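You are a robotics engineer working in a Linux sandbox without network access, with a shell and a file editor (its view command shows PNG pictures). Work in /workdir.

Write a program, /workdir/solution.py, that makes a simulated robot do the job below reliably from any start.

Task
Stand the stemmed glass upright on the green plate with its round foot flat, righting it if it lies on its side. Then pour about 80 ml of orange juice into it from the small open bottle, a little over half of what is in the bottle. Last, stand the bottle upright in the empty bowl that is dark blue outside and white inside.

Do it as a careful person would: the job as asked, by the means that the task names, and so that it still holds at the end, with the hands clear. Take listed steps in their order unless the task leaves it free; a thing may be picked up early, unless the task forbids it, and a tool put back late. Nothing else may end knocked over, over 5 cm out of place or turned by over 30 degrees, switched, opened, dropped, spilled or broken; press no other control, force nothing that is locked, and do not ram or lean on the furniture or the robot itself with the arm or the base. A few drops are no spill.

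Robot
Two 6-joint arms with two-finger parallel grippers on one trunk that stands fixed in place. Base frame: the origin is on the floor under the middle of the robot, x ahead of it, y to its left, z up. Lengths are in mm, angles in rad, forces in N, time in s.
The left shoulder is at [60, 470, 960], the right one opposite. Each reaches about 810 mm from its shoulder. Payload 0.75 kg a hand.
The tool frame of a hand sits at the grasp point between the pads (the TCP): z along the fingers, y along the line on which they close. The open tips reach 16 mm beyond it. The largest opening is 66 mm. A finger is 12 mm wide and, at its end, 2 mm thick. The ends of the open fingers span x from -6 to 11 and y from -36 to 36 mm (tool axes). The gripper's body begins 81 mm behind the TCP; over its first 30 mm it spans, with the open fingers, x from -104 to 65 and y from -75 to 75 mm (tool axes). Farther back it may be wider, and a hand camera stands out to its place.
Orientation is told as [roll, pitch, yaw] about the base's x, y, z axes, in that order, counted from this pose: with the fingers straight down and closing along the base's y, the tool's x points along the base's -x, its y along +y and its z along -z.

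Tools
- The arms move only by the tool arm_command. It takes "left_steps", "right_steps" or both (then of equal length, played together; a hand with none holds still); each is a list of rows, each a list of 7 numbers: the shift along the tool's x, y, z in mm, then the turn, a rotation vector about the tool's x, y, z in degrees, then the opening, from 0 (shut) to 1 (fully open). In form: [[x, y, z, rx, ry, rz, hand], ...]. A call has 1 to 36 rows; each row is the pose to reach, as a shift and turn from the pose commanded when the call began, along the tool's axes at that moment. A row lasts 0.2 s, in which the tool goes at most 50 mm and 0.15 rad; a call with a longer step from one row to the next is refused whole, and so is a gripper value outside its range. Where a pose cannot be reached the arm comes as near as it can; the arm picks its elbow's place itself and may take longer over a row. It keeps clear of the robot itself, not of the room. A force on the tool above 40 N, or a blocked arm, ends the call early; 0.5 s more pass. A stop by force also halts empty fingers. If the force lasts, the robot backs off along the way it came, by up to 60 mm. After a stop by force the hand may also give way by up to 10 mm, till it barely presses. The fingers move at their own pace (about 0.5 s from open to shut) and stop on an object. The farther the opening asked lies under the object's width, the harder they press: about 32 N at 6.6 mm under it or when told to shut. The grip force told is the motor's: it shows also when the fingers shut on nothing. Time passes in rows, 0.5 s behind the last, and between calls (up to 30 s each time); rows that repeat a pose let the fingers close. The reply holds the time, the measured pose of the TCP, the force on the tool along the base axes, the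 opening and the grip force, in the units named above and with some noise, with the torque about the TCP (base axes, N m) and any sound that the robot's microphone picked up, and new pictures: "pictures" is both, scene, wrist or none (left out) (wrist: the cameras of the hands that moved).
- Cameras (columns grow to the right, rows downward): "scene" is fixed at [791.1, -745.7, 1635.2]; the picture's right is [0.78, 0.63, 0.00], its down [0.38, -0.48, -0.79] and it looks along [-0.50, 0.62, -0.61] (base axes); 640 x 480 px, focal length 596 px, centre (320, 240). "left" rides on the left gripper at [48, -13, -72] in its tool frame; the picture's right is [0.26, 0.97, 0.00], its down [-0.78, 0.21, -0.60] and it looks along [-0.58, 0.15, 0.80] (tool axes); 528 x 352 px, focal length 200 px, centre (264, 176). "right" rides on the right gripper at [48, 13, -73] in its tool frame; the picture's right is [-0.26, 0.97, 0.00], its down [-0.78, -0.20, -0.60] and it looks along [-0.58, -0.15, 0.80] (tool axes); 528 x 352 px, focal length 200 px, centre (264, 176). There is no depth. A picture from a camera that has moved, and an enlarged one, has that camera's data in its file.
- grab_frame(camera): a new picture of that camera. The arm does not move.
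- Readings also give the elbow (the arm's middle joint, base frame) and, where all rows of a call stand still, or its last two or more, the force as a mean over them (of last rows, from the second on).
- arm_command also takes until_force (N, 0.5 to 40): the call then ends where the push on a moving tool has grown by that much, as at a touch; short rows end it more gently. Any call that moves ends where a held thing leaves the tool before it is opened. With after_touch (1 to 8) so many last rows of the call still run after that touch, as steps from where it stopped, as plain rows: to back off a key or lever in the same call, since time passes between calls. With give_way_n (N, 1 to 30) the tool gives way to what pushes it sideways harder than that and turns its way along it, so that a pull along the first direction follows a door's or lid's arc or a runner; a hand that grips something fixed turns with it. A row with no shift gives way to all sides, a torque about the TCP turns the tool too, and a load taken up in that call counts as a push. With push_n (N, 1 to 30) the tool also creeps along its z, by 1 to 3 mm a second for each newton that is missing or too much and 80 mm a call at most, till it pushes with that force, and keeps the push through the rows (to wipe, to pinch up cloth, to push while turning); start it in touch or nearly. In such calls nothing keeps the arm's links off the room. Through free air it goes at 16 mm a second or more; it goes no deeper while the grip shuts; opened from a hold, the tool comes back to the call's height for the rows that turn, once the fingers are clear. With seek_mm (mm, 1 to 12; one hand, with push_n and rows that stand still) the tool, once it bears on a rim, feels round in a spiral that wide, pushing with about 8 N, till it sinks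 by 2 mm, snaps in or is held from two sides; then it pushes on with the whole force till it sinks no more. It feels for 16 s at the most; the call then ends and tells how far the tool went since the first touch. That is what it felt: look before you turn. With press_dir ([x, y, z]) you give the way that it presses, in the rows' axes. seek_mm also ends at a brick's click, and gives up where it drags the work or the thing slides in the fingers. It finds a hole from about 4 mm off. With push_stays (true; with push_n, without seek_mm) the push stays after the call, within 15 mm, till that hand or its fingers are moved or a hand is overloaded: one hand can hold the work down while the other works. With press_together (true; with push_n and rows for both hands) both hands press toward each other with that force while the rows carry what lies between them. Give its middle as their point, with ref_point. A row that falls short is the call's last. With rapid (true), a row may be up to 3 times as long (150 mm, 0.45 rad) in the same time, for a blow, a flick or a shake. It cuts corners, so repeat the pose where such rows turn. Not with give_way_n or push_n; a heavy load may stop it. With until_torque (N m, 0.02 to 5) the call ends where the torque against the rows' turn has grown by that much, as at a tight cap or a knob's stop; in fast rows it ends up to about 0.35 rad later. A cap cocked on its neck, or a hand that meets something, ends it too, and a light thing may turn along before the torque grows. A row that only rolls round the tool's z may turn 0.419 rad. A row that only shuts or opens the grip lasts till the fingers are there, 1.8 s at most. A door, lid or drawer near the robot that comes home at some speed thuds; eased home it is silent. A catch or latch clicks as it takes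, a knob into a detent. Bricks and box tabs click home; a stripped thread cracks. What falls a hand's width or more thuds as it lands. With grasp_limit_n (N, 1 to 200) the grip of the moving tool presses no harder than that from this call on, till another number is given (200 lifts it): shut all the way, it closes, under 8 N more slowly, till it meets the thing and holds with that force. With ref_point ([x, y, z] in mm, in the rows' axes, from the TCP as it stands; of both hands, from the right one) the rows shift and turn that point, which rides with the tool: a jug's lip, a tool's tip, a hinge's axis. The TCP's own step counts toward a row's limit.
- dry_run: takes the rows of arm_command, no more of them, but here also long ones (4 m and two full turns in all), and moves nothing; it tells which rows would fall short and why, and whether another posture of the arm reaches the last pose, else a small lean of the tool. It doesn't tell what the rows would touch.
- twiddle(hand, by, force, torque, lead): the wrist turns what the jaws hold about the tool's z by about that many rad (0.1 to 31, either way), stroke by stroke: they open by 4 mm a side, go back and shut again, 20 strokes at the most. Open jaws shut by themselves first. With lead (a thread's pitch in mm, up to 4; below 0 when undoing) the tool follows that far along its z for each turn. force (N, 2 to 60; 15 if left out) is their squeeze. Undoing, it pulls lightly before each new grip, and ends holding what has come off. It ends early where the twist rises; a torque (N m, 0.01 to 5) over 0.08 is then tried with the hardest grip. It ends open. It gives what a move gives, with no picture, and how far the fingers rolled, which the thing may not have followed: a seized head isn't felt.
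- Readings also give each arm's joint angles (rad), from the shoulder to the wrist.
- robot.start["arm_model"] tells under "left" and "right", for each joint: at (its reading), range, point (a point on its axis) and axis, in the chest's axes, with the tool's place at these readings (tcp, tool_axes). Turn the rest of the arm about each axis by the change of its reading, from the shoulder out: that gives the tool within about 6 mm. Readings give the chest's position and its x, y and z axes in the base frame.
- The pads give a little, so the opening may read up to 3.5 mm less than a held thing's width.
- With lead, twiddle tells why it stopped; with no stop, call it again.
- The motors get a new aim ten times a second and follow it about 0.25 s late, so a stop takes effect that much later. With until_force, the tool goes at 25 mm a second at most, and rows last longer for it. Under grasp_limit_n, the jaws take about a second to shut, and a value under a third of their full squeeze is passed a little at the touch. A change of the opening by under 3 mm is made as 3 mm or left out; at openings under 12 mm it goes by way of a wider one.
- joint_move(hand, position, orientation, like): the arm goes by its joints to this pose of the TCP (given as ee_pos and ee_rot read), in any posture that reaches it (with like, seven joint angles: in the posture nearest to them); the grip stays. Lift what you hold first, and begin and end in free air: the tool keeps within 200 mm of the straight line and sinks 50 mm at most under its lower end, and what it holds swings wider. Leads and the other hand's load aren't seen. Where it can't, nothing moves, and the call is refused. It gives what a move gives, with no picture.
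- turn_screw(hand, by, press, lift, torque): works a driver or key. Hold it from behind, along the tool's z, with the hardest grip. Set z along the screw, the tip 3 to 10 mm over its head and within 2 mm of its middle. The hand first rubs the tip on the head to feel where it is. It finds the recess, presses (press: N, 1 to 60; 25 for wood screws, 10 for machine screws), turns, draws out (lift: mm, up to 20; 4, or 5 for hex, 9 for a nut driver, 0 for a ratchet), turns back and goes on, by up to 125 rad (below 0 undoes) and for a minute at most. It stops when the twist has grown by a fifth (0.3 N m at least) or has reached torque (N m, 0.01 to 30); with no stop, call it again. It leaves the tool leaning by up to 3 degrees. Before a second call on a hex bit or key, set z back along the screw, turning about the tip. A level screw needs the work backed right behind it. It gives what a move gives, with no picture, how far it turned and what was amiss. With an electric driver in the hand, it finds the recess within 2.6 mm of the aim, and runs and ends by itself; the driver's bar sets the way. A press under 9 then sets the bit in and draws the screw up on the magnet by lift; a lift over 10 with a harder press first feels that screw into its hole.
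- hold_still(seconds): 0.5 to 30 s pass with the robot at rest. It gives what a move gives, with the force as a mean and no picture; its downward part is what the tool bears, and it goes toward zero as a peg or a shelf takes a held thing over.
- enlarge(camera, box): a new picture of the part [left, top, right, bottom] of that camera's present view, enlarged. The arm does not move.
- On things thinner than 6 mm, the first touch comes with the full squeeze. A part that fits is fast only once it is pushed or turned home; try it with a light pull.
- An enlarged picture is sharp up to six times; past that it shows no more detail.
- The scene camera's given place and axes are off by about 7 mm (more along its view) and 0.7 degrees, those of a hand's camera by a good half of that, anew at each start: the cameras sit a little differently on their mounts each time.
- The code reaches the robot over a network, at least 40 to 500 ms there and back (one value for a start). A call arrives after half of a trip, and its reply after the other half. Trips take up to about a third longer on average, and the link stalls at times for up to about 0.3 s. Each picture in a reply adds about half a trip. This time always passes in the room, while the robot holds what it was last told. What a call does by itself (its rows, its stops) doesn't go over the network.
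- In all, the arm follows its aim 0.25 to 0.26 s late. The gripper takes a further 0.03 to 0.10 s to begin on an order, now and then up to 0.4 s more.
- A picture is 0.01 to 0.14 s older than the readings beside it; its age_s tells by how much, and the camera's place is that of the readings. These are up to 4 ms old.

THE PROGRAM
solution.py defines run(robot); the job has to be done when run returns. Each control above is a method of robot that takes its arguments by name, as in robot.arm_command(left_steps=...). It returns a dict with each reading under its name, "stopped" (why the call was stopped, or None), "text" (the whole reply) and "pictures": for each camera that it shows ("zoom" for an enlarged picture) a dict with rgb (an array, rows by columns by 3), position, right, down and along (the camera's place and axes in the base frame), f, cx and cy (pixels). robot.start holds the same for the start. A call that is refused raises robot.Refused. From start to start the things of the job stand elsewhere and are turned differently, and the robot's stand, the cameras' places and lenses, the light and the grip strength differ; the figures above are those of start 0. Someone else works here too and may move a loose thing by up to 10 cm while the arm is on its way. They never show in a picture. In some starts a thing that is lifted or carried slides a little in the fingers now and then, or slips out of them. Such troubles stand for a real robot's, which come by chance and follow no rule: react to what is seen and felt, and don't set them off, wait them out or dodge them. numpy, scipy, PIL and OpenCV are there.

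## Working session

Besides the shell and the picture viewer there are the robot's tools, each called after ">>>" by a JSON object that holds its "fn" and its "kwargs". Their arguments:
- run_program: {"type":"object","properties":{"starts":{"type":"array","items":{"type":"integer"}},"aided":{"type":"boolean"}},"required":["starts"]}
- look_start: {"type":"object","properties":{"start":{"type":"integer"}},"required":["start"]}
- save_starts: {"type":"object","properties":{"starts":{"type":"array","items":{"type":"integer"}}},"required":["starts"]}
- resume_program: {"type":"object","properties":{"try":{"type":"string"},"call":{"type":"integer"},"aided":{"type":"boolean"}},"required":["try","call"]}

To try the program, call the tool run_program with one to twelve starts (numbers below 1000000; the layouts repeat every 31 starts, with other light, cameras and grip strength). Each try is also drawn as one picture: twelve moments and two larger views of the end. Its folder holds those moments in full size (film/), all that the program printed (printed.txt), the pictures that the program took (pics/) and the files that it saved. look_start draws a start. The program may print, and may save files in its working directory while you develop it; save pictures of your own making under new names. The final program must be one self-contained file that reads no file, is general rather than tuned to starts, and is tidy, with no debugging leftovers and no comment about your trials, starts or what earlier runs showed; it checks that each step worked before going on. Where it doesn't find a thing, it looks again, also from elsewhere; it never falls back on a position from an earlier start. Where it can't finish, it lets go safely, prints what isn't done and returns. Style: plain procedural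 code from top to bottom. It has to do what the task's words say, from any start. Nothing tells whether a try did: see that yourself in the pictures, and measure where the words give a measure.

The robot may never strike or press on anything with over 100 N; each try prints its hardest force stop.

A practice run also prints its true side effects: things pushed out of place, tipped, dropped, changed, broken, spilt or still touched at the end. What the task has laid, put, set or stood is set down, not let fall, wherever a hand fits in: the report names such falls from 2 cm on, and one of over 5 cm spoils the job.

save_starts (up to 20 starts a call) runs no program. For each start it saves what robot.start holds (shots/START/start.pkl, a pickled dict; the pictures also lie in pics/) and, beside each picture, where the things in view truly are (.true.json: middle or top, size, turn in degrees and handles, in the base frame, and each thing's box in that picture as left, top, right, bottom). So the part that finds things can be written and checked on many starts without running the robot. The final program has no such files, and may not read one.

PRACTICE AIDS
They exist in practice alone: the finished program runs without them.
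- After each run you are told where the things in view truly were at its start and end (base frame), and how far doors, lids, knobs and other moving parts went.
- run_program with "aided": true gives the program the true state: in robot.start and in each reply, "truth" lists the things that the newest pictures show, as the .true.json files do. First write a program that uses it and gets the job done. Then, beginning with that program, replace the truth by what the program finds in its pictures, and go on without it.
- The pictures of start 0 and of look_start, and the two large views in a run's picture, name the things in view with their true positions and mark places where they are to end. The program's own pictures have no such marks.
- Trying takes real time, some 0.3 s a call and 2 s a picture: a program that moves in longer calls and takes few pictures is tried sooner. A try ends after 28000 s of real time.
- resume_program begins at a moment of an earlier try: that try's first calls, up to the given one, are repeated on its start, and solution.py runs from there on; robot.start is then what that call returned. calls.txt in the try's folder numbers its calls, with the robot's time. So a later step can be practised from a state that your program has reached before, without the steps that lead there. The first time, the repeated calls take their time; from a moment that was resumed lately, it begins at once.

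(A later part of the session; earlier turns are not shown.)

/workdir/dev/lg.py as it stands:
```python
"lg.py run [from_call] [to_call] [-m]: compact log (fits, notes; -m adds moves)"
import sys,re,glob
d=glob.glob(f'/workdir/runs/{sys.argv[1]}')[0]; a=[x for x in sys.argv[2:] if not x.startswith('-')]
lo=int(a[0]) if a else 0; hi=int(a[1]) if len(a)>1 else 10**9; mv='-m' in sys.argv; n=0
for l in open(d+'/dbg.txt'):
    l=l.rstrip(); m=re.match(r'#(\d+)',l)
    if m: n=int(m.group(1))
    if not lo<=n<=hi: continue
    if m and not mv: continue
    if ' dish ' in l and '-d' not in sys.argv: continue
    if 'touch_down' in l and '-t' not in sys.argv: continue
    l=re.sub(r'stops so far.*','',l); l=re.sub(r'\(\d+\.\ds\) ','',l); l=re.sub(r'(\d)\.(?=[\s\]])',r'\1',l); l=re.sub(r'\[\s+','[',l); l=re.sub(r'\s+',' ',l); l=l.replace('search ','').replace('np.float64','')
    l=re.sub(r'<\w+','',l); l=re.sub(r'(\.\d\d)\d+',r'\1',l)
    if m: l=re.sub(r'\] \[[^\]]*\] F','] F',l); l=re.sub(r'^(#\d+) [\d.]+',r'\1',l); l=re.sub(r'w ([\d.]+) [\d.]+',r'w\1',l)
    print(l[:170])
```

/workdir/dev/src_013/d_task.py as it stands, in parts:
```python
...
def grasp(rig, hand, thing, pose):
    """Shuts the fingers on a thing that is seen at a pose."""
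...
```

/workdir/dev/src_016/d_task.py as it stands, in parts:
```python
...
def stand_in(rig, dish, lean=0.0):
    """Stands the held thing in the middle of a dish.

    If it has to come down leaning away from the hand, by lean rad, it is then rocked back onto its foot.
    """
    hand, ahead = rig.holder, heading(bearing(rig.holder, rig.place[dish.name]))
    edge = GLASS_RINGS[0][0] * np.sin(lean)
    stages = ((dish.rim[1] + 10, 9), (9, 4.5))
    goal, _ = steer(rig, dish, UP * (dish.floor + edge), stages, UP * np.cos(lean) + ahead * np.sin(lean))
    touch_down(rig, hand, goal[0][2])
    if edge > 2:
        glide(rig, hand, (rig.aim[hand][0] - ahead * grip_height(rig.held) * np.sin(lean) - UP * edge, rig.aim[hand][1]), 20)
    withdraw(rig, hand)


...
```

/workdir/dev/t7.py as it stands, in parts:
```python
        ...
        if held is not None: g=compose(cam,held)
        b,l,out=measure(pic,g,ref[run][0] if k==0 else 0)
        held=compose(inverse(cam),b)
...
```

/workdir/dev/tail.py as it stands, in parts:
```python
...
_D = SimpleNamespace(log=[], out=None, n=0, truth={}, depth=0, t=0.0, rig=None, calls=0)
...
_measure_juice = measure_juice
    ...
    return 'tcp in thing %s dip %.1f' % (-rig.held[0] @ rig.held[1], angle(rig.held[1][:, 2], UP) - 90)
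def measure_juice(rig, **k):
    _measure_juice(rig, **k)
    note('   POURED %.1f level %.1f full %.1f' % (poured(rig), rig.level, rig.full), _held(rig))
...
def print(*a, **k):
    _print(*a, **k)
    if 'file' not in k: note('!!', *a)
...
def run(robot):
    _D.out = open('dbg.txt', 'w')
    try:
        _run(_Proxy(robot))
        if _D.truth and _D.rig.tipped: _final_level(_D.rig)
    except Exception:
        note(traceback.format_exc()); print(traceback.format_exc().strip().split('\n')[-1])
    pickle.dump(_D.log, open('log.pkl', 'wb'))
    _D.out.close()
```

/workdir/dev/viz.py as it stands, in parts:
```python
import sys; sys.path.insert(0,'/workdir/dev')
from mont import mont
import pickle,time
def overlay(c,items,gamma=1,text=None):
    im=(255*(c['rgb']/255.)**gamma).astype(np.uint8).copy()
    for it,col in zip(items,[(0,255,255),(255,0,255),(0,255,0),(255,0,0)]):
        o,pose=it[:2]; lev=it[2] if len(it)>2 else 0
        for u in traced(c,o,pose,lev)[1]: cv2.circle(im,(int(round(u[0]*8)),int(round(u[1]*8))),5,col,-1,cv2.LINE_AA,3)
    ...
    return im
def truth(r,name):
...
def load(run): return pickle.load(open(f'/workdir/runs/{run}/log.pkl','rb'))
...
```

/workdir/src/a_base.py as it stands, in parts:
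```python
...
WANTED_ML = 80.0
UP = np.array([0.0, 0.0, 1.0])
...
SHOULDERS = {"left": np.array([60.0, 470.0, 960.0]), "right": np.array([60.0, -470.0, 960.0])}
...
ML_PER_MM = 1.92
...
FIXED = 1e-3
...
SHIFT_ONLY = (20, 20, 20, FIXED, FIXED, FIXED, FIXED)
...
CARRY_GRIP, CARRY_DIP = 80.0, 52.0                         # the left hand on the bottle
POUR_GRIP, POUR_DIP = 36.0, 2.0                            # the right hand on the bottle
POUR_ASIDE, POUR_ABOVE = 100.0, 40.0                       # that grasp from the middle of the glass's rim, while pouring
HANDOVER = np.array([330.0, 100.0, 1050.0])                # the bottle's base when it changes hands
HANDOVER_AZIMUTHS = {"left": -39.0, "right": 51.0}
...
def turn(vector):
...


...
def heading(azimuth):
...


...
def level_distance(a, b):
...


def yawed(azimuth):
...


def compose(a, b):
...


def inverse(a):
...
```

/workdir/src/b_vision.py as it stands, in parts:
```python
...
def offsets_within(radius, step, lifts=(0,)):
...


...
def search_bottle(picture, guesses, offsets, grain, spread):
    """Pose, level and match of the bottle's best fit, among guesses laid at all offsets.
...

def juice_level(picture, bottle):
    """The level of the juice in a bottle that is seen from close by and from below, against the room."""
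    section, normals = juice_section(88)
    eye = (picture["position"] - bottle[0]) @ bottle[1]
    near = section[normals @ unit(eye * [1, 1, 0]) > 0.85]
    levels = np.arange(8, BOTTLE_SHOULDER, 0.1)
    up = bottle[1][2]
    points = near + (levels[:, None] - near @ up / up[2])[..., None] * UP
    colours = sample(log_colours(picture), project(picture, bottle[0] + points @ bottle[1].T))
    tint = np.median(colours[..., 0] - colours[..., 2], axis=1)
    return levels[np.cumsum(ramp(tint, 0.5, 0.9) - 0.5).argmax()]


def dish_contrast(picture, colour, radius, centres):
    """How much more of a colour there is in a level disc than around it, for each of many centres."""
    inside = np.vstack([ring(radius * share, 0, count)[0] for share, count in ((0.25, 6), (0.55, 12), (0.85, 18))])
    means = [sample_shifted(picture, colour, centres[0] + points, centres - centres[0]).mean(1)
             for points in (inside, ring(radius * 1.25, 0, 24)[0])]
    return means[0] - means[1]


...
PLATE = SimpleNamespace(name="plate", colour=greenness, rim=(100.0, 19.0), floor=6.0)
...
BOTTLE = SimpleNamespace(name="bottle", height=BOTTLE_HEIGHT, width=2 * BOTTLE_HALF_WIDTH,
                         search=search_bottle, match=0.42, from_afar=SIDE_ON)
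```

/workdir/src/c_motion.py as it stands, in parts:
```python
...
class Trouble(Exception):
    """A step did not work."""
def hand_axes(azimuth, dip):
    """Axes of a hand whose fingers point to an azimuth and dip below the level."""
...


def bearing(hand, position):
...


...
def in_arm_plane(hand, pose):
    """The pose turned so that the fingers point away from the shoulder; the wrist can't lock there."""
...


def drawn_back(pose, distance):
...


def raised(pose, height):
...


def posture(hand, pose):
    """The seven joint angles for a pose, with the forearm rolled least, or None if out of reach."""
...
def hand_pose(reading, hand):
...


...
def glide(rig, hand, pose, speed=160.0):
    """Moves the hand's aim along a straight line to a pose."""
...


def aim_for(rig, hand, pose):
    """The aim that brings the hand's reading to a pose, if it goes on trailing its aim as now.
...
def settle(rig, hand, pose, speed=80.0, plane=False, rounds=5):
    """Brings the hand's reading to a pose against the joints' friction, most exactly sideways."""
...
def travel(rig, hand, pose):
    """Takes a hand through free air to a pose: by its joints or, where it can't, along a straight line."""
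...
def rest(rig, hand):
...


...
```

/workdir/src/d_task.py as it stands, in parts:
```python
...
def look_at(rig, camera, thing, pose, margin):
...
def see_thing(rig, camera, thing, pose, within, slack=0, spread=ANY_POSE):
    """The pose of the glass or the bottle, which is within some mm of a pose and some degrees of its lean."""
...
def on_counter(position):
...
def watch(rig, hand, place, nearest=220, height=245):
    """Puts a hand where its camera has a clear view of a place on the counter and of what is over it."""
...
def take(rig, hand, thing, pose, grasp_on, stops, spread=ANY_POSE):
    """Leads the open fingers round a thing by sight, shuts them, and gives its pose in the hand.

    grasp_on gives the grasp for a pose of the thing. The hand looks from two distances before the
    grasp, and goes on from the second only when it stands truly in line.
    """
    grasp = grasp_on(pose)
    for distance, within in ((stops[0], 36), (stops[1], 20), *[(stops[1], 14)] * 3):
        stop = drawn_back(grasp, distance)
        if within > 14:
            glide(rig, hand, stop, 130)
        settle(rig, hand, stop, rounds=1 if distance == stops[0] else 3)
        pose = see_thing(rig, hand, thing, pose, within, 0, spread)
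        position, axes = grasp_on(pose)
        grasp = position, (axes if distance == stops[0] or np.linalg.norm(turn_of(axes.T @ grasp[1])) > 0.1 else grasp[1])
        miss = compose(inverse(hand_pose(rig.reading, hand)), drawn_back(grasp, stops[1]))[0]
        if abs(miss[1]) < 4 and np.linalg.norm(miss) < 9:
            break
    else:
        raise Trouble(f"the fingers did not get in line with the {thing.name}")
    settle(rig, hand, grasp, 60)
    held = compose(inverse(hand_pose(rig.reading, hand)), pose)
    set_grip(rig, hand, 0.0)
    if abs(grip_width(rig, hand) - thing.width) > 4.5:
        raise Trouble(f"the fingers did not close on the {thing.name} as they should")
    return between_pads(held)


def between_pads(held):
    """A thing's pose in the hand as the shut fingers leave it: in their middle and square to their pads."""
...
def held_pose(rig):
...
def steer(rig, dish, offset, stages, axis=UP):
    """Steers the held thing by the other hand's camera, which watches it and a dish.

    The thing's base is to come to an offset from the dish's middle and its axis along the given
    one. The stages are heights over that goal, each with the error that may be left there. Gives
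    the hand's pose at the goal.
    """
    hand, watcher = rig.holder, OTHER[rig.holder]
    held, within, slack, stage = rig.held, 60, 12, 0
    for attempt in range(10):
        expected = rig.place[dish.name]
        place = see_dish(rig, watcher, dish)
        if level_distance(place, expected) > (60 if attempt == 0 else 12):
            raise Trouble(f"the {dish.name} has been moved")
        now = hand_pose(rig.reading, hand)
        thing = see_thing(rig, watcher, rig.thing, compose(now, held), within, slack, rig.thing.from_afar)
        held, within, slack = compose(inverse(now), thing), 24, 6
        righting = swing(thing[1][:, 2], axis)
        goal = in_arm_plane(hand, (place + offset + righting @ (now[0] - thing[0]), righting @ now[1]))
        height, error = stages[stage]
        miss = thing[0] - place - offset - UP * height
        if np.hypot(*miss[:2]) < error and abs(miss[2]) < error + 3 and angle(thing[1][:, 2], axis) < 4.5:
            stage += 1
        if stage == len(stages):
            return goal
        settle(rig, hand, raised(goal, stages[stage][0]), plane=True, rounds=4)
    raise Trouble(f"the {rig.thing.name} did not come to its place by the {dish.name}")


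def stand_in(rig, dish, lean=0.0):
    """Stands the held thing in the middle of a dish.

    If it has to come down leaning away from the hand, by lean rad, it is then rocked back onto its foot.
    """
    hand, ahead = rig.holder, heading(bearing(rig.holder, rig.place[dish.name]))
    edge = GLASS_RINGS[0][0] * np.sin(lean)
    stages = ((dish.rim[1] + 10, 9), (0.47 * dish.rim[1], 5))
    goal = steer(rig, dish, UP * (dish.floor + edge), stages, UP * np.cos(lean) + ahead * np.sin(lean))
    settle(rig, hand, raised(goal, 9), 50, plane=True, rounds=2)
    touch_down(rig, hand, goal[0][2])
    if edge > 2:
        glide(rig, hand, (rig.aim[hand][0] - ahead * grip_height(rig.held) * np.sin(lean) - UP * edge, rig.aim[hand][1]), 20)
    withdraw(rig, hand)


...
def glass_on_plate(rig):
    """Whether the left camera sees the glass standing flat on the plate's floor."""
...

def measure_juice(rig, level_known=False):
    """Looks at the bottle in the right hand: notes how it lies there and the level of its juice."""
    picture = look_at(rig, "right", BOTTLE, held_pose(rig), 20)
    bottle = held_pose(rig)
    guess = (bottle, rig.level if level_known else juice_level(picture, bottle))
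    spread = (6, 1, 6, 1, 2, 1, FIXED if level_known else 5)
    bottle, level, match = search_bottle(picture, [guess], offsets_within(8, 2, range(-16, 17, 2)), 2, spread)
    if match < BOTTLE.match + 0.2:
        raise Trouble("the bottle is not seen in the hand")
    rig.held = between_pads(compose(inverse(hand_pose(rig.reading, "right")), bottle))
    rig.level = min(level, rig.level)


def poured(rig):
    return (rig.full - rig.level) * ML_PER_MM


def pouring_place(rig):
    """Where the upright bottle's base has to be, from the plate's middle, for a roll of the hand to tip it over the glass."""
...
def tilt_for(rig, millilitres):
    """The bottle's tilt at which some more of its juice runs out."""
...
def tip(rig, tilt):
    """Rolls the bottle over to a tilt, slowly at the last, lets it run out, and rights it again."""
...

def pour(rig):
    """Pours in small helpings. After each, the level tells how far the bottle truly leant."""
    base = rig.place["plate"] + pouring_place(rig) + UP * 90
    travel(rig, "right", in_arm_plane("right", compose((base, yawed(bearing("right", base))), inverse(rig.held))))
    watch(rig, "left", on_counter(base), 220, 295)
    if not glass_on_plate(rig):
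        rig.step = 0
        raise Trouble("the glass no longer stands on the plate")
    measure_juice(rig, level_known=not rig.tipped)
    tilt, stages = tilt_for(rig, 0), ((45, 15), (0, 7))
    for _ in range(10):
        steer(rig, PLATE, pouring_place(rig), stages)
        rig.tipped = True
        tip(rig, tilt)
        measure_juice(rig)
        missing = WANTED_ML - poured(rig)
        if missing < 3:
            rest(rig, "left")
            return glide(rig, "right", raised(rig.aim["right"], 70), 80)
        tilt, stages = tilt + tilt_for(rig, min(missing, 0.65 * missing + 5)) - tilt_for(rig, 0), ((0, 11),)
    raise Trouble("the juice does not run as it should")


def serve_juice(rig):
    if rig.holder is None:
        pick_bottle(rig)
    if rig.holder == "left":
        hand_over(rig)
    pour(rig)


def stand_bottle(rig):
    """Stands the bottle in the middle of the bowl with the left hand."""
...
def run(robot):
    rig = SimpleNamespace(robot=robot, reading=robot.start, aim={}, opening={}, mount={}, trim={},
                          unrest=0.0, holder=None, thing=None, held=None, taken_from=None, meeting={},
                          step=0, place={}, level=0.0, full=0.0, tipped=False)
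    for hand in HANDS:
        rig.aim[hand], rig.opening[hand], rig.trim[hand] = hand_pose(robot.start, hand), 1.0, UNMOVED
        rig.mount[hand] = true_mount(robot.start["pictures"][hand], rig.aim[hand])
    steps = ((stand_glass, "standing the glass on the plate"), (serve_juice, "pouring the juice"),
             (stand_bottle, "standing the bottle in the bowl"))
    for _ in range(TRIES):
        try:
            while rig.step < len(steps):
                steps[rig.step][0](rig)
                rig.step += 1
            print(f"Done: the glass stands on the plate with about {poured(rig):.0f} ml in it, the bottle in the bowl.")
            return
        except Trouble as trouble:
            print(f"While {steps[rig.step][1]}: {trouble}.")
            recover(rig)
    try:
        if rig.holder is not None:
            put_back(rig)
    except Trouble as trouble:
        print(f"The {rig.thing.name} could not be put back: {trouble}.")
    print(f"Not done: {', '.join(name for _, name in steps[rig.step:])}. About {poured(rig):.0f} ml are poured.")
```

```bash
cd /workdir && sed -i 's/b,l,out=measure(pic,g,ref\[run\]\[0\] if k==0 else 0)/b,l,out=measure(pic,g,0)/' dev/t7.py && python dev/t7.py && python dev/lg.py 021_start1 105 165 -m | cut -c1-140
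```

```text
016_start1 33 ref 70.6 err 15.8 ['89.6(0.40)', '86.4(0.37)'] [-71.1   8.7 -17.9] 0.4s
016_start1 35 ref 46.2 err 11.5 ['57.2(0.52)', '57.7(0.51)'] [-72.6   8.4 -15.9] 0.4s
016_start1 39 ref 31 err -0.7 ['29.9(0.77)', '30.3(0.92)'] [-61.   11.   -8.8] 0.4s
016_start4 37 ref 70.4 err -9.0 ['64.9(0.57)', '61.4(0.58)'] [-65.9  13.1 -14.6] 0.4s
016_start4 39 ref 62 err -4.8 ['57.1(0.88)', '57.2(0.88)'] [-67.9  12.7  -9.9] 0.4s
021_start1 33 ref 69.8 err -10.0 ['59.8(0.52)', '59.8(0.52)'] [-69.1  10.1 -22.4] 0.4s
021_start1 41 ref 69.8 err -2.7 ['67.0(0.86)', '67.1(0.72)'] [-69.4  10.3 -15.9] 0.4s
021_start1 45 ref 49.7 err -4.6 ['45.2(0.93)', '45.1(0.92)'] [-66.9  10.9 -11. ] 0.4s
021_start1 49 ref 31.4 err -3.0 ['28.4(0.99)', '28.4(0.99)'] [-67.4  10.8 -11.1] 0.4s
021_start1 53 ref 27.7 err -2.4 ['25.3(0.99)', '25.3(0.99)'] [-67.  11. -11.] 0.4s
021_start2 39 ref 71.4 err -30.3 ['48.2(0.37)', '41.1(0.74)'] [-69.3   9.3 -15.4] 0.4s
021_start2 42 ref 71.4 err -30.2 ['44.8(0.55)', '41.2(0.56)'] [-68.7   9.3 -21.8] 0.4s
021_start4 33 ref 70.2 err -1.0 ['69.2(0.72)', '69.2(0.72)'] [-61.8  13.9 -13.4] 0.4s
021_start4 41 ref 70.5 err 5.7 ['76.1(0.68)', '76.2(0.43)'] [-65.5  19.5 -17.3] 0.4s
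021_start4 51 ref 55.2 err -1.0 ['54.3(0.90)', '54.2(0.69)'] [-59.5  14.3 -15.2] 0.4s
021_start4 59 ref 37.1 err 0.9 ['37.9(0.88)', '38.0(0.88)'] [-59.6  14.2 -12.9] 0.4s
021_start4 65 ref 25.1 err 0.3 ['25.4(0.88)', '25.4(0.88)'] [-59.4  14.2 -13.3] 0.4s
#106 settle r at [378.6 -119.4 1094.5] err [0.1 1.2 -3.7] F [-0 1 7] w47.4 q4,5 -0.01 -0.66
#107 settle r at [379.1 -120.7 1092.9] err [-0.1 1.6 -3.8] F [2 2 5] w47.4 q4,5 0.00 -0.66
 v39 steer bottle [385.9 -127.4 1061.7] tilt 2.3 az 25 yaw 47.2 level 69.8 m 0.69 off [18 -10 1]
#111 tip r at [378.2 -121.4 1090.8] err [-1 0.9 -5.9] F [-1 -1 2] w47.6 q4,5 -0.01 -0.67
#112 tip r at [379.4 -122.4 1088.6] err [0.2 -0.1 -8.1] F [1 1 2] w47.6 q4,5 0.01 -0.67
 TIPPED v40 read 74.6 true 73 mouth-glass [-3.3 12.3 56.1]
#115 tip r at [378.9 -122.2 1087.7] err [-0.3 0.1 -9 ] F [-2 -3 -2] w47.6 q4,5 0.00 -0.67
 v41 measure_juice bottle [375.6 -125 1054.5] tilt 1.5 az 27 yaw 47.2 level 68.8 m 0.82 off [8 -5 -1]
 POURED 1.9 level 68.8 full 69.8 tcp in thing [3.5 0 33.3] dip -2.6
 v43 steer bottle [386.7 -128 1057.2] tilt 0.4 az -42 yaw 47.7 level 68.8 m 0.65 off [18 -9 2]
#120 tip r at [378.7 -121.8 1087.9] err [-0.5 0.5 -8.8] F [-2 0 -1] w47.6 q4,5 -0.01 -0.67
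#121 tip r at [379.2 -122.2 1087.6] err [0 0.1 -9.1] F [-1 -2 0] w47.4 q4,5 0.00 -0.67
#122 tip r at [379.2 -122.1 1087.4] err [0 0.2 -9.3] F [-1 -1 0] w47.4 q4,5 0.01 -0.67
 TIPPED v44 read 82.5 true 81 mouth-glass [-3.5 9.8 43.4]
#125 tip r at [379.6 -122.6 1086.8] err [0.4 -0.3 -9.9] F [1 1 -1] w47.4 q4,5 0.00 -0.67
 v45 measure_juice bottle [375.6 -126 1052.2] tilt 3.4 az 28 yaw 47.4 level 50.2 m 0.95 off [10 -5 -2]
 POURED 37.7 level 50.2 full 69.8 tcp in thing [3.3 0 34.6] dip -4.3
 v47 steer bottle [387.9 -129.1 1054 ] tilt 0.9 az 133 yaw 47.7 level 50.2 m 0.74 off [18 -9 0]
#130 tip r at [378.5 -121.3 1086.8] err [-0.7 1 -9.9] F [-2 -1 -1] w47.4 q4,5 -0.01 -0.67
#131 tip r at [379.9 -122.6 1086.5] err [0.7 -0.3 -10.2] F [-0 -2 -3] w47.4 q4,5 0.01 -0.67
#132 tip r at [379.7 -122.5 1087 ] err [0.5 -0.2 -9.7] F [-1 -2 -2] w47.1 q4,5 0.01 -0.67
 TIPPED v48 read 88.5 true 87 mouth-glass [-1 8.6 32.8]
#135 tip r at [380.3 -122.7 1086.5] err [1.1 -0.4 -10.2] F [-1 -3 -3] w47.1 q4,5 0.01 -0.67
 v49 measure_juice bottle [376.5 -125.8 1052.3] tilt 3.2 az 32 yaw 47.8 level 30.9 m 0.98 off [10 -5 -2]
 POURED 74.8 level 30.9 full 69.8 tcp in thing [3.1 0 34.6] dip -4.2
 v51 steer bottle [388 -128.9 1054.2] tilt 0.7 az 154 yaw 46.9 level 30.9 m 0.67 off [17 -10 0]
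#140 tip r at [379.9 -122.2 1087.4] err [0.7 0.1 -9.3] F [2 -0 -3] w47.1 q4,5 0.01 -0.67
#141 tip r at [378.8 -121.3 1087.6] err [-0.4 1 -9.1] F [-2 -1 -2] w47.1 q4,5 -0.01 -0.67
 TIPPED v52 read 89.1 true 88 mouth-glass [-0.5 8.6 32.1]
#144 tip r at [380.1 -122.4 1086.9] err [0.9 -0.1 -9.8] F [1 2 4] w47.1 q4,5 0.00 -0.67
 v53 measure_juice bottle [376.4 -125.3 1052.7] tilt 2.8 az 28 yaw 47.9 level 27.5 m 0.96 off [9 -5 -1]
 POURED 81.3 level 27.5 full 69.8 tcp in thing [3 0 34.3] dip -3.9
#147 rest l at [231.8 295.9 1167 ] err [1.8 -4.1 -3 ] F [5 -8 8] w66.0 q4,5 -0.01 1.42
#148 pour r at [382.8 -119.1 1143.2] err [3.6 3.2 -23.5] F [2 0 -11] w47.1 q4,5 0.01 -0.41
#150 hand_back r at [339.4 105.4 1070.1] err [-0.3 -2 -12.2] F [-4 -14 1] w47.1 q4,5 0.52 -0.62
#151 settle r at [341 108.8 1058.7] err [1 -0.6 -10.8] F [-4 -9 3] w47.1 q4,5 0.48 -0.69
#152 hand_back l at [272.6 148.8 1213.2] err [-0.8 2.7 -6 ] F [-4 9 -10] w66.0 q4,5 -0.27 1.41
#153 take l at [293.1 130.6 1182.3] err [-1.1 0.7 -0.4] F [-2 -1 7] w66.0 q4,5 -0.26 1.28
 v55 take bottle [336 107 1034.1] tilt 2.2 az -54 yaw 51.3 level 27.5 m 0.52 off [6 -2 7]
#156 take l at [315.7 120.4 1149.4] err [-0.9 -0.6 -1.9] F [-2 -2 7] w66.0 q4,5 -0.24 1.16
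 v56 take bottle [334.1 107.7 1032.3] tilt 2.2 az -54 yaw 51.3 level 27.5 m 0.52 off [6 -2 5]
#159 settle l at [335.2 105.1 1113.7] err [-1.6 -0.6 -0.8] F [0 -2 7] w66.0 q4,5 -0.22 1.03
 OPEN v57 juice bottle [330.0, 108.0, 1091.0] tilt 7 plate [448.0, -182.0, 910.0] tilt 0 bowl [456.0, 80.0, 934.0] tilt 0
#161 set_grip l at [333.8 102.1 1112.6] err [-3 -3.6 -1.9] F [2 -6 10] w47.6 q4,5 -0.22 1.02
 SHUT v58 juice bottle [333.0, 110.0, 1089.0] tilt 6 plate [448.0, -182.0, 910.0] tilt 0 bowl [456.0, 80.0, 934.0] tilt 0
#163 withdraw r at [341.6 110.3 1053.4] err [1.6 0.9 -24.1] F [-2 -5 -6] w66.0 q4,5 0.49 -0.68
#164 withdraw r at [268.4 19.2 1060.6] err [1.6 3.9 -21.4] F [6 15 -5] w66.0 q4,5 0.54 -0.87
#165 rest r at [230.3 -256.7 1166.7] err [0.3 3.3 -3.3] F [6 8 5] w66.0 q4,5 0.01 0.30
```

```bash
cd /workdir && cat > dev/t8.py <<'EOF'
exec(open('/workdir/dev/lib.py').read())
import json,os
for s in range(31):
    if s==15: continue
    T={t['name']:t for t in json.load(open(glob.glob(f'shots/{s}/**/*scene*.true.json',recursive=True)[0]))} if 0 else None
    f=glob.glob(f'shots/{s}/**/*scene*.true.json',recursive=True)[0]; J=json.load(open(f)); J=J if isinstance(J,list) else J['things']
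    T={t['name']:t for t in J}
    plate=on_counter(T['side plate']['centre'])
    out=[]
    for g in (28,36):
      held=inverse((UP*g,hand_axes(0,2)))
      rig=SimpleNamespace(place={'plate':plate},held=held)
      p=plate+pouring_place(rig); fw=heading(bearing('right',p))
      for back,up in ((80,0),(80,90)):
        b=p-fw*back+UP*up
        q=[posture('right',in_arm_plane('right',compose((b,yawed(bearing('right',b))@turn([0,np.radians(d),0])),inverse(held)))) for d in (-8,0,8)]
        out.append('-' if any(x is None for x in q) else 'e%.2f b%.2f'%(q[1][3],q[1][5]))
    print(s,plate[:2],'%.0f'%level_distance(plate,SHOULDERS['right']),out, 'bowl',T['cereal bowl']['centre'][:2],'bottle',T['juice bottle']['centre'][:2],'tilt',T['coupe glass'].get('tilt'))
EOF
python dev/t8.py
```

```text
0 [ 456. -103.] 540 ['e2.33 b-0.52', 'e2.12 b-0.19', 'e2.33 b-0.52', 'e2.12 b-0.19'] bowl [493.0, 145.0] bottle [449.0, 324.0] tilt 84
1 [ 448. -182.] 483 ['e2.51 b-0.50', 'e2.28 b-0.14', 'e2.51 b-0.50', 'e2.27 b-0.14'] bowl [456.0, 80.0] bottle [452.0, 269.0] tilt 77
2 [ 548. -180.] 568 ['e2.24 b-0.52', 'e2.03 b-0.20', 'e2.23 b-0.52', 'e2.03 b-0.20'] bowl [565.0, 60.0] bottle [460.0, 274.0] tilt 84
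3 [ 551. -269.] 531 ['e2.36 b-0.52', 'e2.15 b-0.18', 'e2.36 b-0.52', 'e2.14 b-0.18'] bowl [556.0, -11.0] bottle [531.0, 203.0] tilt 81
4 [ 501. -182.] 527 ['e2.38 b-0.52', 'e2.16 b-0.18', 'e2.37 b-0.52', 'e2.16 b-0.18'] bowl [515.0, 110.0] bottle [379.0, 214.0] tilt 76
5 [ 514. -257.] 501 ['e2.45 b-0.51', 'e2.23 b-0.16', 'e2.45 b-0.51', 'e2.23 b-0.16'] bowl [515.0, 10.0] bottle [374.0, 174.0] tilt 84
6 [ 471. -198.] 493 ['e2.48 b-0.51', 'e2.25 b-0.15', 'e2.48 b-0.51', 'e2.25 b-0.15'] bowl [517.0, 74.0] bottle [437.0, 321.0] tilt 81
7 [ 458. -121.] 529 ['e2.37 b-0.52', 'e2.15 b-0.18', 'e2.36 b-0.52', 'e2.15 b-0.18'] bowl [515.0, 110.0] bottle [419.0, 245.0] tilt 84
8 [ 459. -132.] 523 ['e2.39 b-0.52', 'e2.17 b-0.18', 'e2.38 b-0.52', 'e2.17 b-0.18'] bowl [515.0, 110.0] bottle [430.0, 276.0] tilt 84
9 [ 427. -177.] 470 ['e2.55 b-0.48', 'e2.31 b-0.12', 'e2.54 b-0.48', 'e2.31 b-0.12'] bowl [485.0, 81.0] bottle [347.0, 209.0] tilt 84
10 [ 555. -237.] 547 ['e2.31 b-0.52', 'e2.10 b-0.19', 'e2.30 b-0.52', 'e2.10 b-0.19'] bowl [528.0, 86.0] bottle [497.0, 263.0] tilt 76
11 [ 461. -308.] 432 ['e2.65 b-0.42', 'e2.39 b-0.05', 'e2.65 b-0.42', 'e2.39 b-0.05'] bowl [515.0, 10.0] bottle [377.0, 153.0] tilt 81
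12 [ 505. -264.] 490 ['e2.49 b-0.50', 'e2.26 b-0.15', 'e2.48 b-0.50', 'e2.26 b-0.15'] bowl [565.0, 60.0] bottle [511.0, 200.0] tilt 81
13 [ 442. -256.] 438 ['e2.64 b-0.43', 'e2.38 b-0.06', 'e2.63 b-0.43', 'e2.38 b-0.07'] bowl [410.0, -39.0] bottle [366.0, 193.0] tilt 81
14 [ 510. -191.] 529 ['e2.37 b-0.52', 'e2.15 b-0.18', 'e2.36 b-0.52', 'e2.15 b-0.18'] bowl [442.0, 140.0] bottle [506.0, 319.0] tilt 76
16 [ 436. -190.] 469 ['e2.55 b-0.48', 'e2.31 b-0.12', 'e2.55 b-0.48', 'e2.31 b-0.12'] bowl [465.0, 60.0] bottle [349.0, 245.0] tilt 84
17 [ 458. -194.] 484 ['e2.51 b-0.50', 'e2.27 b-0.14', 'e2.50 b-0.50', 'e2.27 b-0.14'] bowl [485.0, 73.0] bottle [349.0, 239.0] tilt 84
18 [ 466. -172.] 504 ['e2.45 b-0.51', 'e2.22 b-0.16', 'e2.44 b-0.51', 'e2.22 b-0.16'] bowl [534.0, 147.0] bottle [467.0, 286.0] tilt 77
19 [ 479. -165.] 518 ['e2.40 b-0.52', 'e2.18 b-0.17', 'e2.40 b-0.52', 'e2.18 b-0.18'] bowl [471.0, 135.0] bottle [453.0, 320.0] tilt 77
20 [ 453. -261.] 445 ['e2.62 b-0.44', 'e2.36 b-0.08', 'e2.61 b-0.45', 'e2.36 b-0.08'] bowl [508.0, 119.0] bottle [348.0, 168.0] tilt 81
21 [ 437. -279.] 423 ['e2.67 b-0.39', 'e2.41 b-0.03', 'e2.67 b-0.40', 'e2.41 b-0.03'] bowl [515.0, 10.0] bottle [410.0, 170.0] tilt 77
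22 [ 448. -170.] 490 ['e2.49 b-0.50', 'e2.26 b-0.15', 'e2.48 b-0.50', 'e2.25 b-0.15'] bowl [467.0, 106.0] bottle [347.0, 163.0] tilt 84
23 [ 474. -238.] 475 ['e2.54 b-0.49', 'e2.30 b-0.13', 'e2.53 b-0.49', 'e2.29 b-0.13'] bowl [365.0, 42.0] bottle [471.0, 180.0] tilt 76
24 [ 522. -250.] 512 ['e2.42 b-0.52', 'e2.20 b-0.17', 'e2.42 b-0.52', 'e2.20 b-0.17'] bowl [478.0, -11.0] bottle [478.0, 195.0] tilt 81
25 [ 491. -184.] 517 ['e2.41 b-0.52', 'e2.19 b-0.17', 'e2.40 b-0.52', 'e2.18 b-0.17'] bowl [565.0, 60.0] bottle [556.0, 222.0] tilt 84
26 [ 467. -166.] 508 ['e2.43 b-0.51', 'e2.21 b-0.17', 'e2.43 b-0.52', 'e2.21 b-0.17'] bowl [496.0, 122.0] bottle [476.0, 267.0] tilt 77
27 [ 410. -180.] 455 ['e2.59 b-0.46', 'e2.34 b-0.09', 'e2.59 b-0.46', 'e2.34 b-0.10'] bowl [425.0, 48.0] bottle [411.0, 209.0] tilt 84
28 [ 484. -102.] 561 ['e2.26 b-0.52', 'e2.05 b-0.19', 'e2.25 b-0.52', 'e2.05 b-0.20'] bowl [537.0, 133.0] bottle [380.0, 278.0] tilt 84
29 [ 480. -149.] 529 ['e2.37 b-0.52', 'e2.15 b-0.18', 'e2.36 b-0.52', 'e2.15 b-0.18'] bowl [538.0, 96.0] bottle [463.0, 266.0] tilt 84
30 [ 496. -109.] 566 ['e2.24 b-0.52', 'e2.04 b-0.20', 'e2.24 b-0.52', 'e2.04 b-0.20'] bowl [467.0, 130.0] bottle [395.0, 305.0] tilt 84
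```

```bash
cd /workdir && mkdir -p dev/src_021 && cp src/* dev/src_021/ && python - <<'EOF'
import re
def sub(f,a,b):
    s=open(f).read(); assert s.count(a)==1,(f,a,s.count(a)); open(f,'w').write(s.replace(a,b))
d='src/d_task.py'
sub(d,'''        stop = drawn_back(grasp, distance)
        if within > 14:
            glide(rig, hand, stop, 130)
        settle(''','''        stop = drawn_back(grasp, distance)
        if within > 14:
            glide(rig, hand, stop, 130)
        else:
            aim = aim_for(rig, hand, stop)
            glide(rig, hand, drawn_back(aim, 25), 130)
            glide(rig, hand, aim, 130)
        settle(''')
sub(d,'''    grasp, and goes on from the second only when it stands truly in line.
''','''    grasp, and goes on from the second only when it stands truly in line. Because of the joints' play
    it comes to each look from behind, as it does to the grasp.
''')
sub(d,'''    one. The stages are heights over that goal, each with the error that may be left there. Gives
    the hand's pose at the goal.
''','''    one. The stages are heights over that goal, each with the error that may be left there. Gives
    the hand's pose at the goal, and the thing's pose from the hand as that camera tells it.
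''')
sub(d,'''            return goal
        settle''','''            return goal, held
        settle''')
sub(d,'''    goal = steer(rig, dish, UP * (dish.floor + edge)''','''    goal, _ = steer(rig, dish, UP * (dish.floor + edge)''')
s=open(d).read()
a=s.index('def measure_juice'); b=s.index('def poured')
s=s[:a]+'''def note_slide(rig):
    """Notes how far the bottle has slid in the right hand's fingers, unless glare hides it."""
    try:
        bottle = see_thing(rig, "right", BOTTLE, held_pose(rig), 16, 0, SHIFT_ONLY)
    except Trouble:
        return
    rig.held = between_pads(compose(inverse(hand_pose(rig.reading, "right")), bottle))


def measure_juice(rig, held):
    """Notes the level in the bottle in the right hand, by the left camera, which has last seen it so held."""
    bottle = compose(hand_pose(rig.reading, "right"), held)
    guesses = [(bottle, level) for level in np.arange(rig.full, 10, -5)]
    picture = look_at(rig, "left", BOTTLE, bottle, 20)
    _, level, match = search_bottle(picture, guesses, offsets_within(12, 3, range(-15, 10, 3)), 3, (8, 8, 8, 3, FIXED, 3, 4))
    if match < BOTTLE.match:
        raise Trouble("the level of the juice is not seen")
    rig.level = level


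'''+s[b:]
a=s.index('def pour(rig)'); b=s.index('def serve_juice')
s=s[:a]+'''def pour(rig):
    """Pours in small helpings. After each, the level tells how far the bottle truly leant.

    The bottle is looked at a little way back, where the juice in the glass is not behind it.
    """
    base = rig.place["plate"] + pouring_place(rig)
    back = -POUR_BACK * heading(bearing("right", base))
    travel(rig, "right", in_arm_plane("right", compose((base + back + UP * 60, yawed(bearing("right", base))), inverse(rig.held))))
    watch(rig, "left", on_counter(base + back / 2), 220, 295)
    if not glass_on_plate(rig):
        rig.step = 0
        raise Trouble("the glass no longer stands on the plate")
    tilt, helping, error = tilt_for(rig, 0), 0.0, 7
    for _ in range(12):
        note_slide(rig)
        goal, held = steer(rig, PLATE, pouring_place(rig) + back, [(0, error)])
        waiting = rig.aim["right"]
        settle(rig, "right", (goal[0] - back, goal[1]), plane=True, rounds=2)
        tip(rig, tilt)
        rig.level -= helping / ML_PER_MM
        glide(rig, "right", waiting, 80)
        measure_juice(rig, held)
        missing = WANTED_ML - poured(rig)
        if missing < 3:
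            rest(rig, "left")
            return glide(rig, "right", raised(rig.aim["right"], 60), 80)
        helping, error = min(missing, 0.65 * missing + 5), 14
        tilt += tilt_for(rig, helping) - tilt_for(rig, 0)
    raise Trouble("the juice does not run as it should")


'''+s[b:]
s=s.replace("step=0, place={}, level=0.0, full=0.0, tipped=False)","step=0, place={}, level=0.0, full=0.0)")
open(d,'w').write(s)
v='src/b_vision.py'; s=open(v).read()
a=s.index('def juice_level'); b=s.index('def dish_contrast'); open(v,'w').write(s[:a]+s[b:])
sub('src/a_base.py','POUR_GRIP, POUR_DIP = 36.0, 2.0 ','POUR_GRIP, POUR_DIP = 30.0, 2.0 ')
sub('src/a_base.py','POUR_ASIDE, POUR_ABOVE = 100.0, 40.0                       # that grasp from the middle of the glass\'s rim, while pouring\n',
 'POUR_ASIDE, POUR_ABOVE = 106.0, 40.0                       # that grasp from the middle of the glass\'s rim, while pouring\nPOUR_BACK = 80.0                                           # how far the bottle is drawn back between helpings\n')
t='dev/tail.py'
sub(t,'''def measure_juice(rig, **k):
    _measure_juice(rig, **k)''','''def measure_juice(rig, *a):
    _measure_juice(rig, *a)''')
sub(t,"_D.rig.tipped","_D.rig.level < _D.rig.full - 9")
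EOF
./build.sh dev/tail.py
```

```text
1321 solution.py
```

>>> {"fn": "run_program", "kwargs": {"starts": [2,4,11,25], "aided": true}}

```text
start 2: the program ran to its end; ended at 383 s after 236 calls; force stops 1, the hardest at 40 N; side effects: none; picture: runs/022_start2/film.png
truly, at the start (base frame, mm): coupe glass middle [517.0, -382.0, 948.0], turned -160.0 degrees; side plate middle [548.0, -180.0, 910.0], turned 72.0 degrees; juice bottle middle [460.0, 274.0, 964.0], turned -48.0 degrees; cereal bowl middle [565.0, 60.0, 934.0], turned -90.0 degrees; lid middle [530.0, -530.0, 1007.0], turned -90.0 degrees; tea tin middle [530.0, -530.0, 956.0], turned -90.0 degrees
truly, at the end (base frame, mm): coupe glass middle [550.0, -179.0, 983.0], turned -165.0 degrees; side plate middle [548.0, -180.0, 910.0], turned 72.0 degrees; juice bottle middle [460.0, 274.0, 964.0], turned -49.0 degrees; cereal bowl middle [565.0, 60.0, 934.0], turned -90.0 degrees; lid middle [530.0, -530.0, 1007.0], turned -90.0 degrees
truly, parts that move: spray rocker turns from 12 (shut) to 0 (open) degrees: 0 at the start, 0 to 0 on the way, 0 at the end; pause button slides from 3 (shut) to 0 (open) mm: -0 at the start, -0 to -0 on the way, -0 at the end; spray head slides from 0 (shut) to 150 (open) mm: -0 at the start, -0 to -0 on the way, -0 at the end; strainer knob slides from 0 (shut) to 4 (open) mm: 0 at the start, 0 to 0 on the way, 0 at the end; top drawer slides from 0 (shut) to 475 (open) mm: 0 at the start, 0 to 0 on the way, 0 at the end
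While standing the bottle in the bowl: the left arm did not get through: out of reach.
While drawing back, the left arm did not get through: out of reach.
While standing the bottle in the bowl: the right arm did not get through: stopped (left hand): the force on the tool passed its limit at 40 N (the readings are from after the stop); the commanded pose is now the measured one.
While standing the bottle in the bowl: the left arm did not get through: out of reach.
While drawing back, the left arm did not get through: out of reach.
Not done: standing the bottle in the bowl. About 85 ml are poured.

start 4: the program ran to its end; ended at 325 s after 205 calls; force stops 0; side effects: none; picture: runs/022_start4/film.png
truly, at the start (base frame, mm): coupe glass middle [486.0, -342.0, 957.0], turned -58.0 degrees; side plate middle [501.0, -182.0, 910.0], turned 48.0 degrees; juice bottle middle [379.0, 214.0, 964.0], turned -155.0 degrees; cereal bowl middle [515.0, 110.0, 934.0], turned -90.0 degrees; lid middle [480.0, -480.0, 1007.0], turned -90.0 degrees; tea tin middle [480.0, -480.0, 956.0], turned -90.0 degrees; bottle cap middle [570.0, 290.0, 908.0], turned -90.0 degrees
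truly, at the end (base frame, mm): coupe glass middle [505.0, -182.0, 983.0], turned -138.0 degrees; side plate middle [501.0, -182.0, 910.0], turned 48.0 degrees; juice bottle middle [513.0, 108.0, 972.0], turned -127.0 degrees; cereal bowl middle [515.0, 110.0, 934.0], turned -90.0 degrees; lid middle [480.0, -480.0, 1007.0], turned -90.0 degrees; tea tin middle [480.0, -480.0, 956.0], turned -90.0 degrees; bottle cap middle [570.0, 290.0, 908.0], turned -90.0 degrees
truly, parts that move: spray rocker turns from 12 (shut) to 0 (open) degrees: 0 at the start, 0 to 0 on the way, 0 at the end; spray head slides from 0 (shut) to 150 (open) mm: -0 at the start, -0 to -0 on the way, -0 at the end; strainer knob slides from 0 (shut) to 4 (open) mm: 0 at the start, 0 to 0 on the way, 0 at the end
Done: the glass stands on the plate with about 80 ml in it, the bottle in the bowl.

start 11: the program ran to its end; ended at 350 s after 217 calls; force stops 0; side effects: none; picture: runs/022_start11/film.png
truly, at the start (base frame, mm): coupe glass middle [456.0, -419.0, 951.0], turned -160.0 degrees; side plate middle [461.0, -308.0, 910.0], turned 13.0 degrees; juice bottle middle [377.0, 153.0, 964.0], turned 7.0 degrees; cereal bowl middle [515.0, 10.0, 934.0], turned -90.0 degrees; lid middle [480.0, -580.0, 1007.0], turned -90.0 degrees; tea tin middle [480.0, -580.0, 956.0], turned -90.0 degrees; tea towel middle [483.0, 720.0, 903.0], its own corners [[369.0, 553.0, 901.0], [374.0, 555.0, 903.0], [373.0, 562.0, 904.0], [373.0, 566.0, 906.0]], 27% lying open
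truly, at the end (base frame, mm): coupe glass middle [462.0, -310.0, 983.0], turned 174.0 degrees; side plate middle [461.0, -308.0, 910.0], turned 13.0 degrees; juice bottle middle [517.0, 11.0, 972.0], turned 44.0 degrees; cereal bowl middle [515.0, 10.0, 934.0], turned -90.0 degrees; lid middle [480.0, -580.0, 1007.0], turned -90.0 degrees; bottle cap middle [570.0, 190.0, 908.0], turned -90.0 degrees
truly, parts that move: spray rocker turns from 12 (shut) to 0 (open) degrees: 0 at the start, 0 to 0 on the way, 0 at the end; spray head slides from 0 (shut) to 150 (open) mm: -0 at the start, -0 to -0 on the way, -0 at the end; pause button slides from 3 (shut) to 0 (open) mm: -0 at the start, -0 to -0 on the way, -0 at the end; strainer knob slides from 0 (shut) to 4 (open) mm: 0 at the start, 0 to 0 on the way, 0 at the end
Done: the glass stands on the plate with about 80 ml in it, the bottle in the bowl.

start 25: the program ran to its end; ended at 508 s after 356 calls; force stops 0; side effects: spilled 10 ml or g; bottle is still touched; something was spilt; picture: runs/022_start25/film.png
truly, at the start (base frame, mm): coupe glass middle [517.0, -382.0, 948.0], turned -160.0 degrees; side plate middle [491.0, -184.0, 910.0], turned 74.0 degrees; juice bottle middle [556.0, 222.0, 964.0], turned 92.0 degrees; cereal bowl middle [565.0, 60.0, 934.0], turned -90.0 degrees; lid middle [530.0, -530.0, 1007.0], turned -90.0 degrees; tea tin middle [530.0, -530.0, 956.0], turned -90.0 degrees
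truly, at the end (base frame, mm): coupe glass middle [493.0, -185.0, 983.0], turned -161.0 degrees; side plate middle [491.0, -184.0, 910.0], turned 74.0 degrees; juice bottle middle [337.0, 101.0, 1079.0], turned 49.0 degrees; cereal bowl middle [565.0, 60.0, 934.0], turned -90.0 degrees; bottle cap middle [620.0, 240.0, 908.0], turned -90.0 degrees
truly, parts that move: spray rocker turns from 12 (shut) to 0 (open) degrees: 0 at the start, 0 to 0 on the way, 0 at the end; spray head slides from 0 (shut) to 150 (open) mm: -0 at the start, -0 to -0 on the way, -0 at the end; toaster browning dial turns from 0 (shut) to 250 (open) degrees: 100 at the start, 100 to 100 on the way, 100 at the end; top drawer slides from 0 (shut) to 475 (open) mm: 0 at the start, 0 to 0 on the way, 0 at the end
While pouring the juice: the bottle did not come to its place by the plate.
While pouring the juice: the bottle did not come to its place by the plate.
While pouring the juice: the bottle did not come to its place by the plate.
The bottle could not be put back: the bottle is not where it was.
Not done: pouring the juice, standing the bottle in the bowl. About 21 ml are poured.
```

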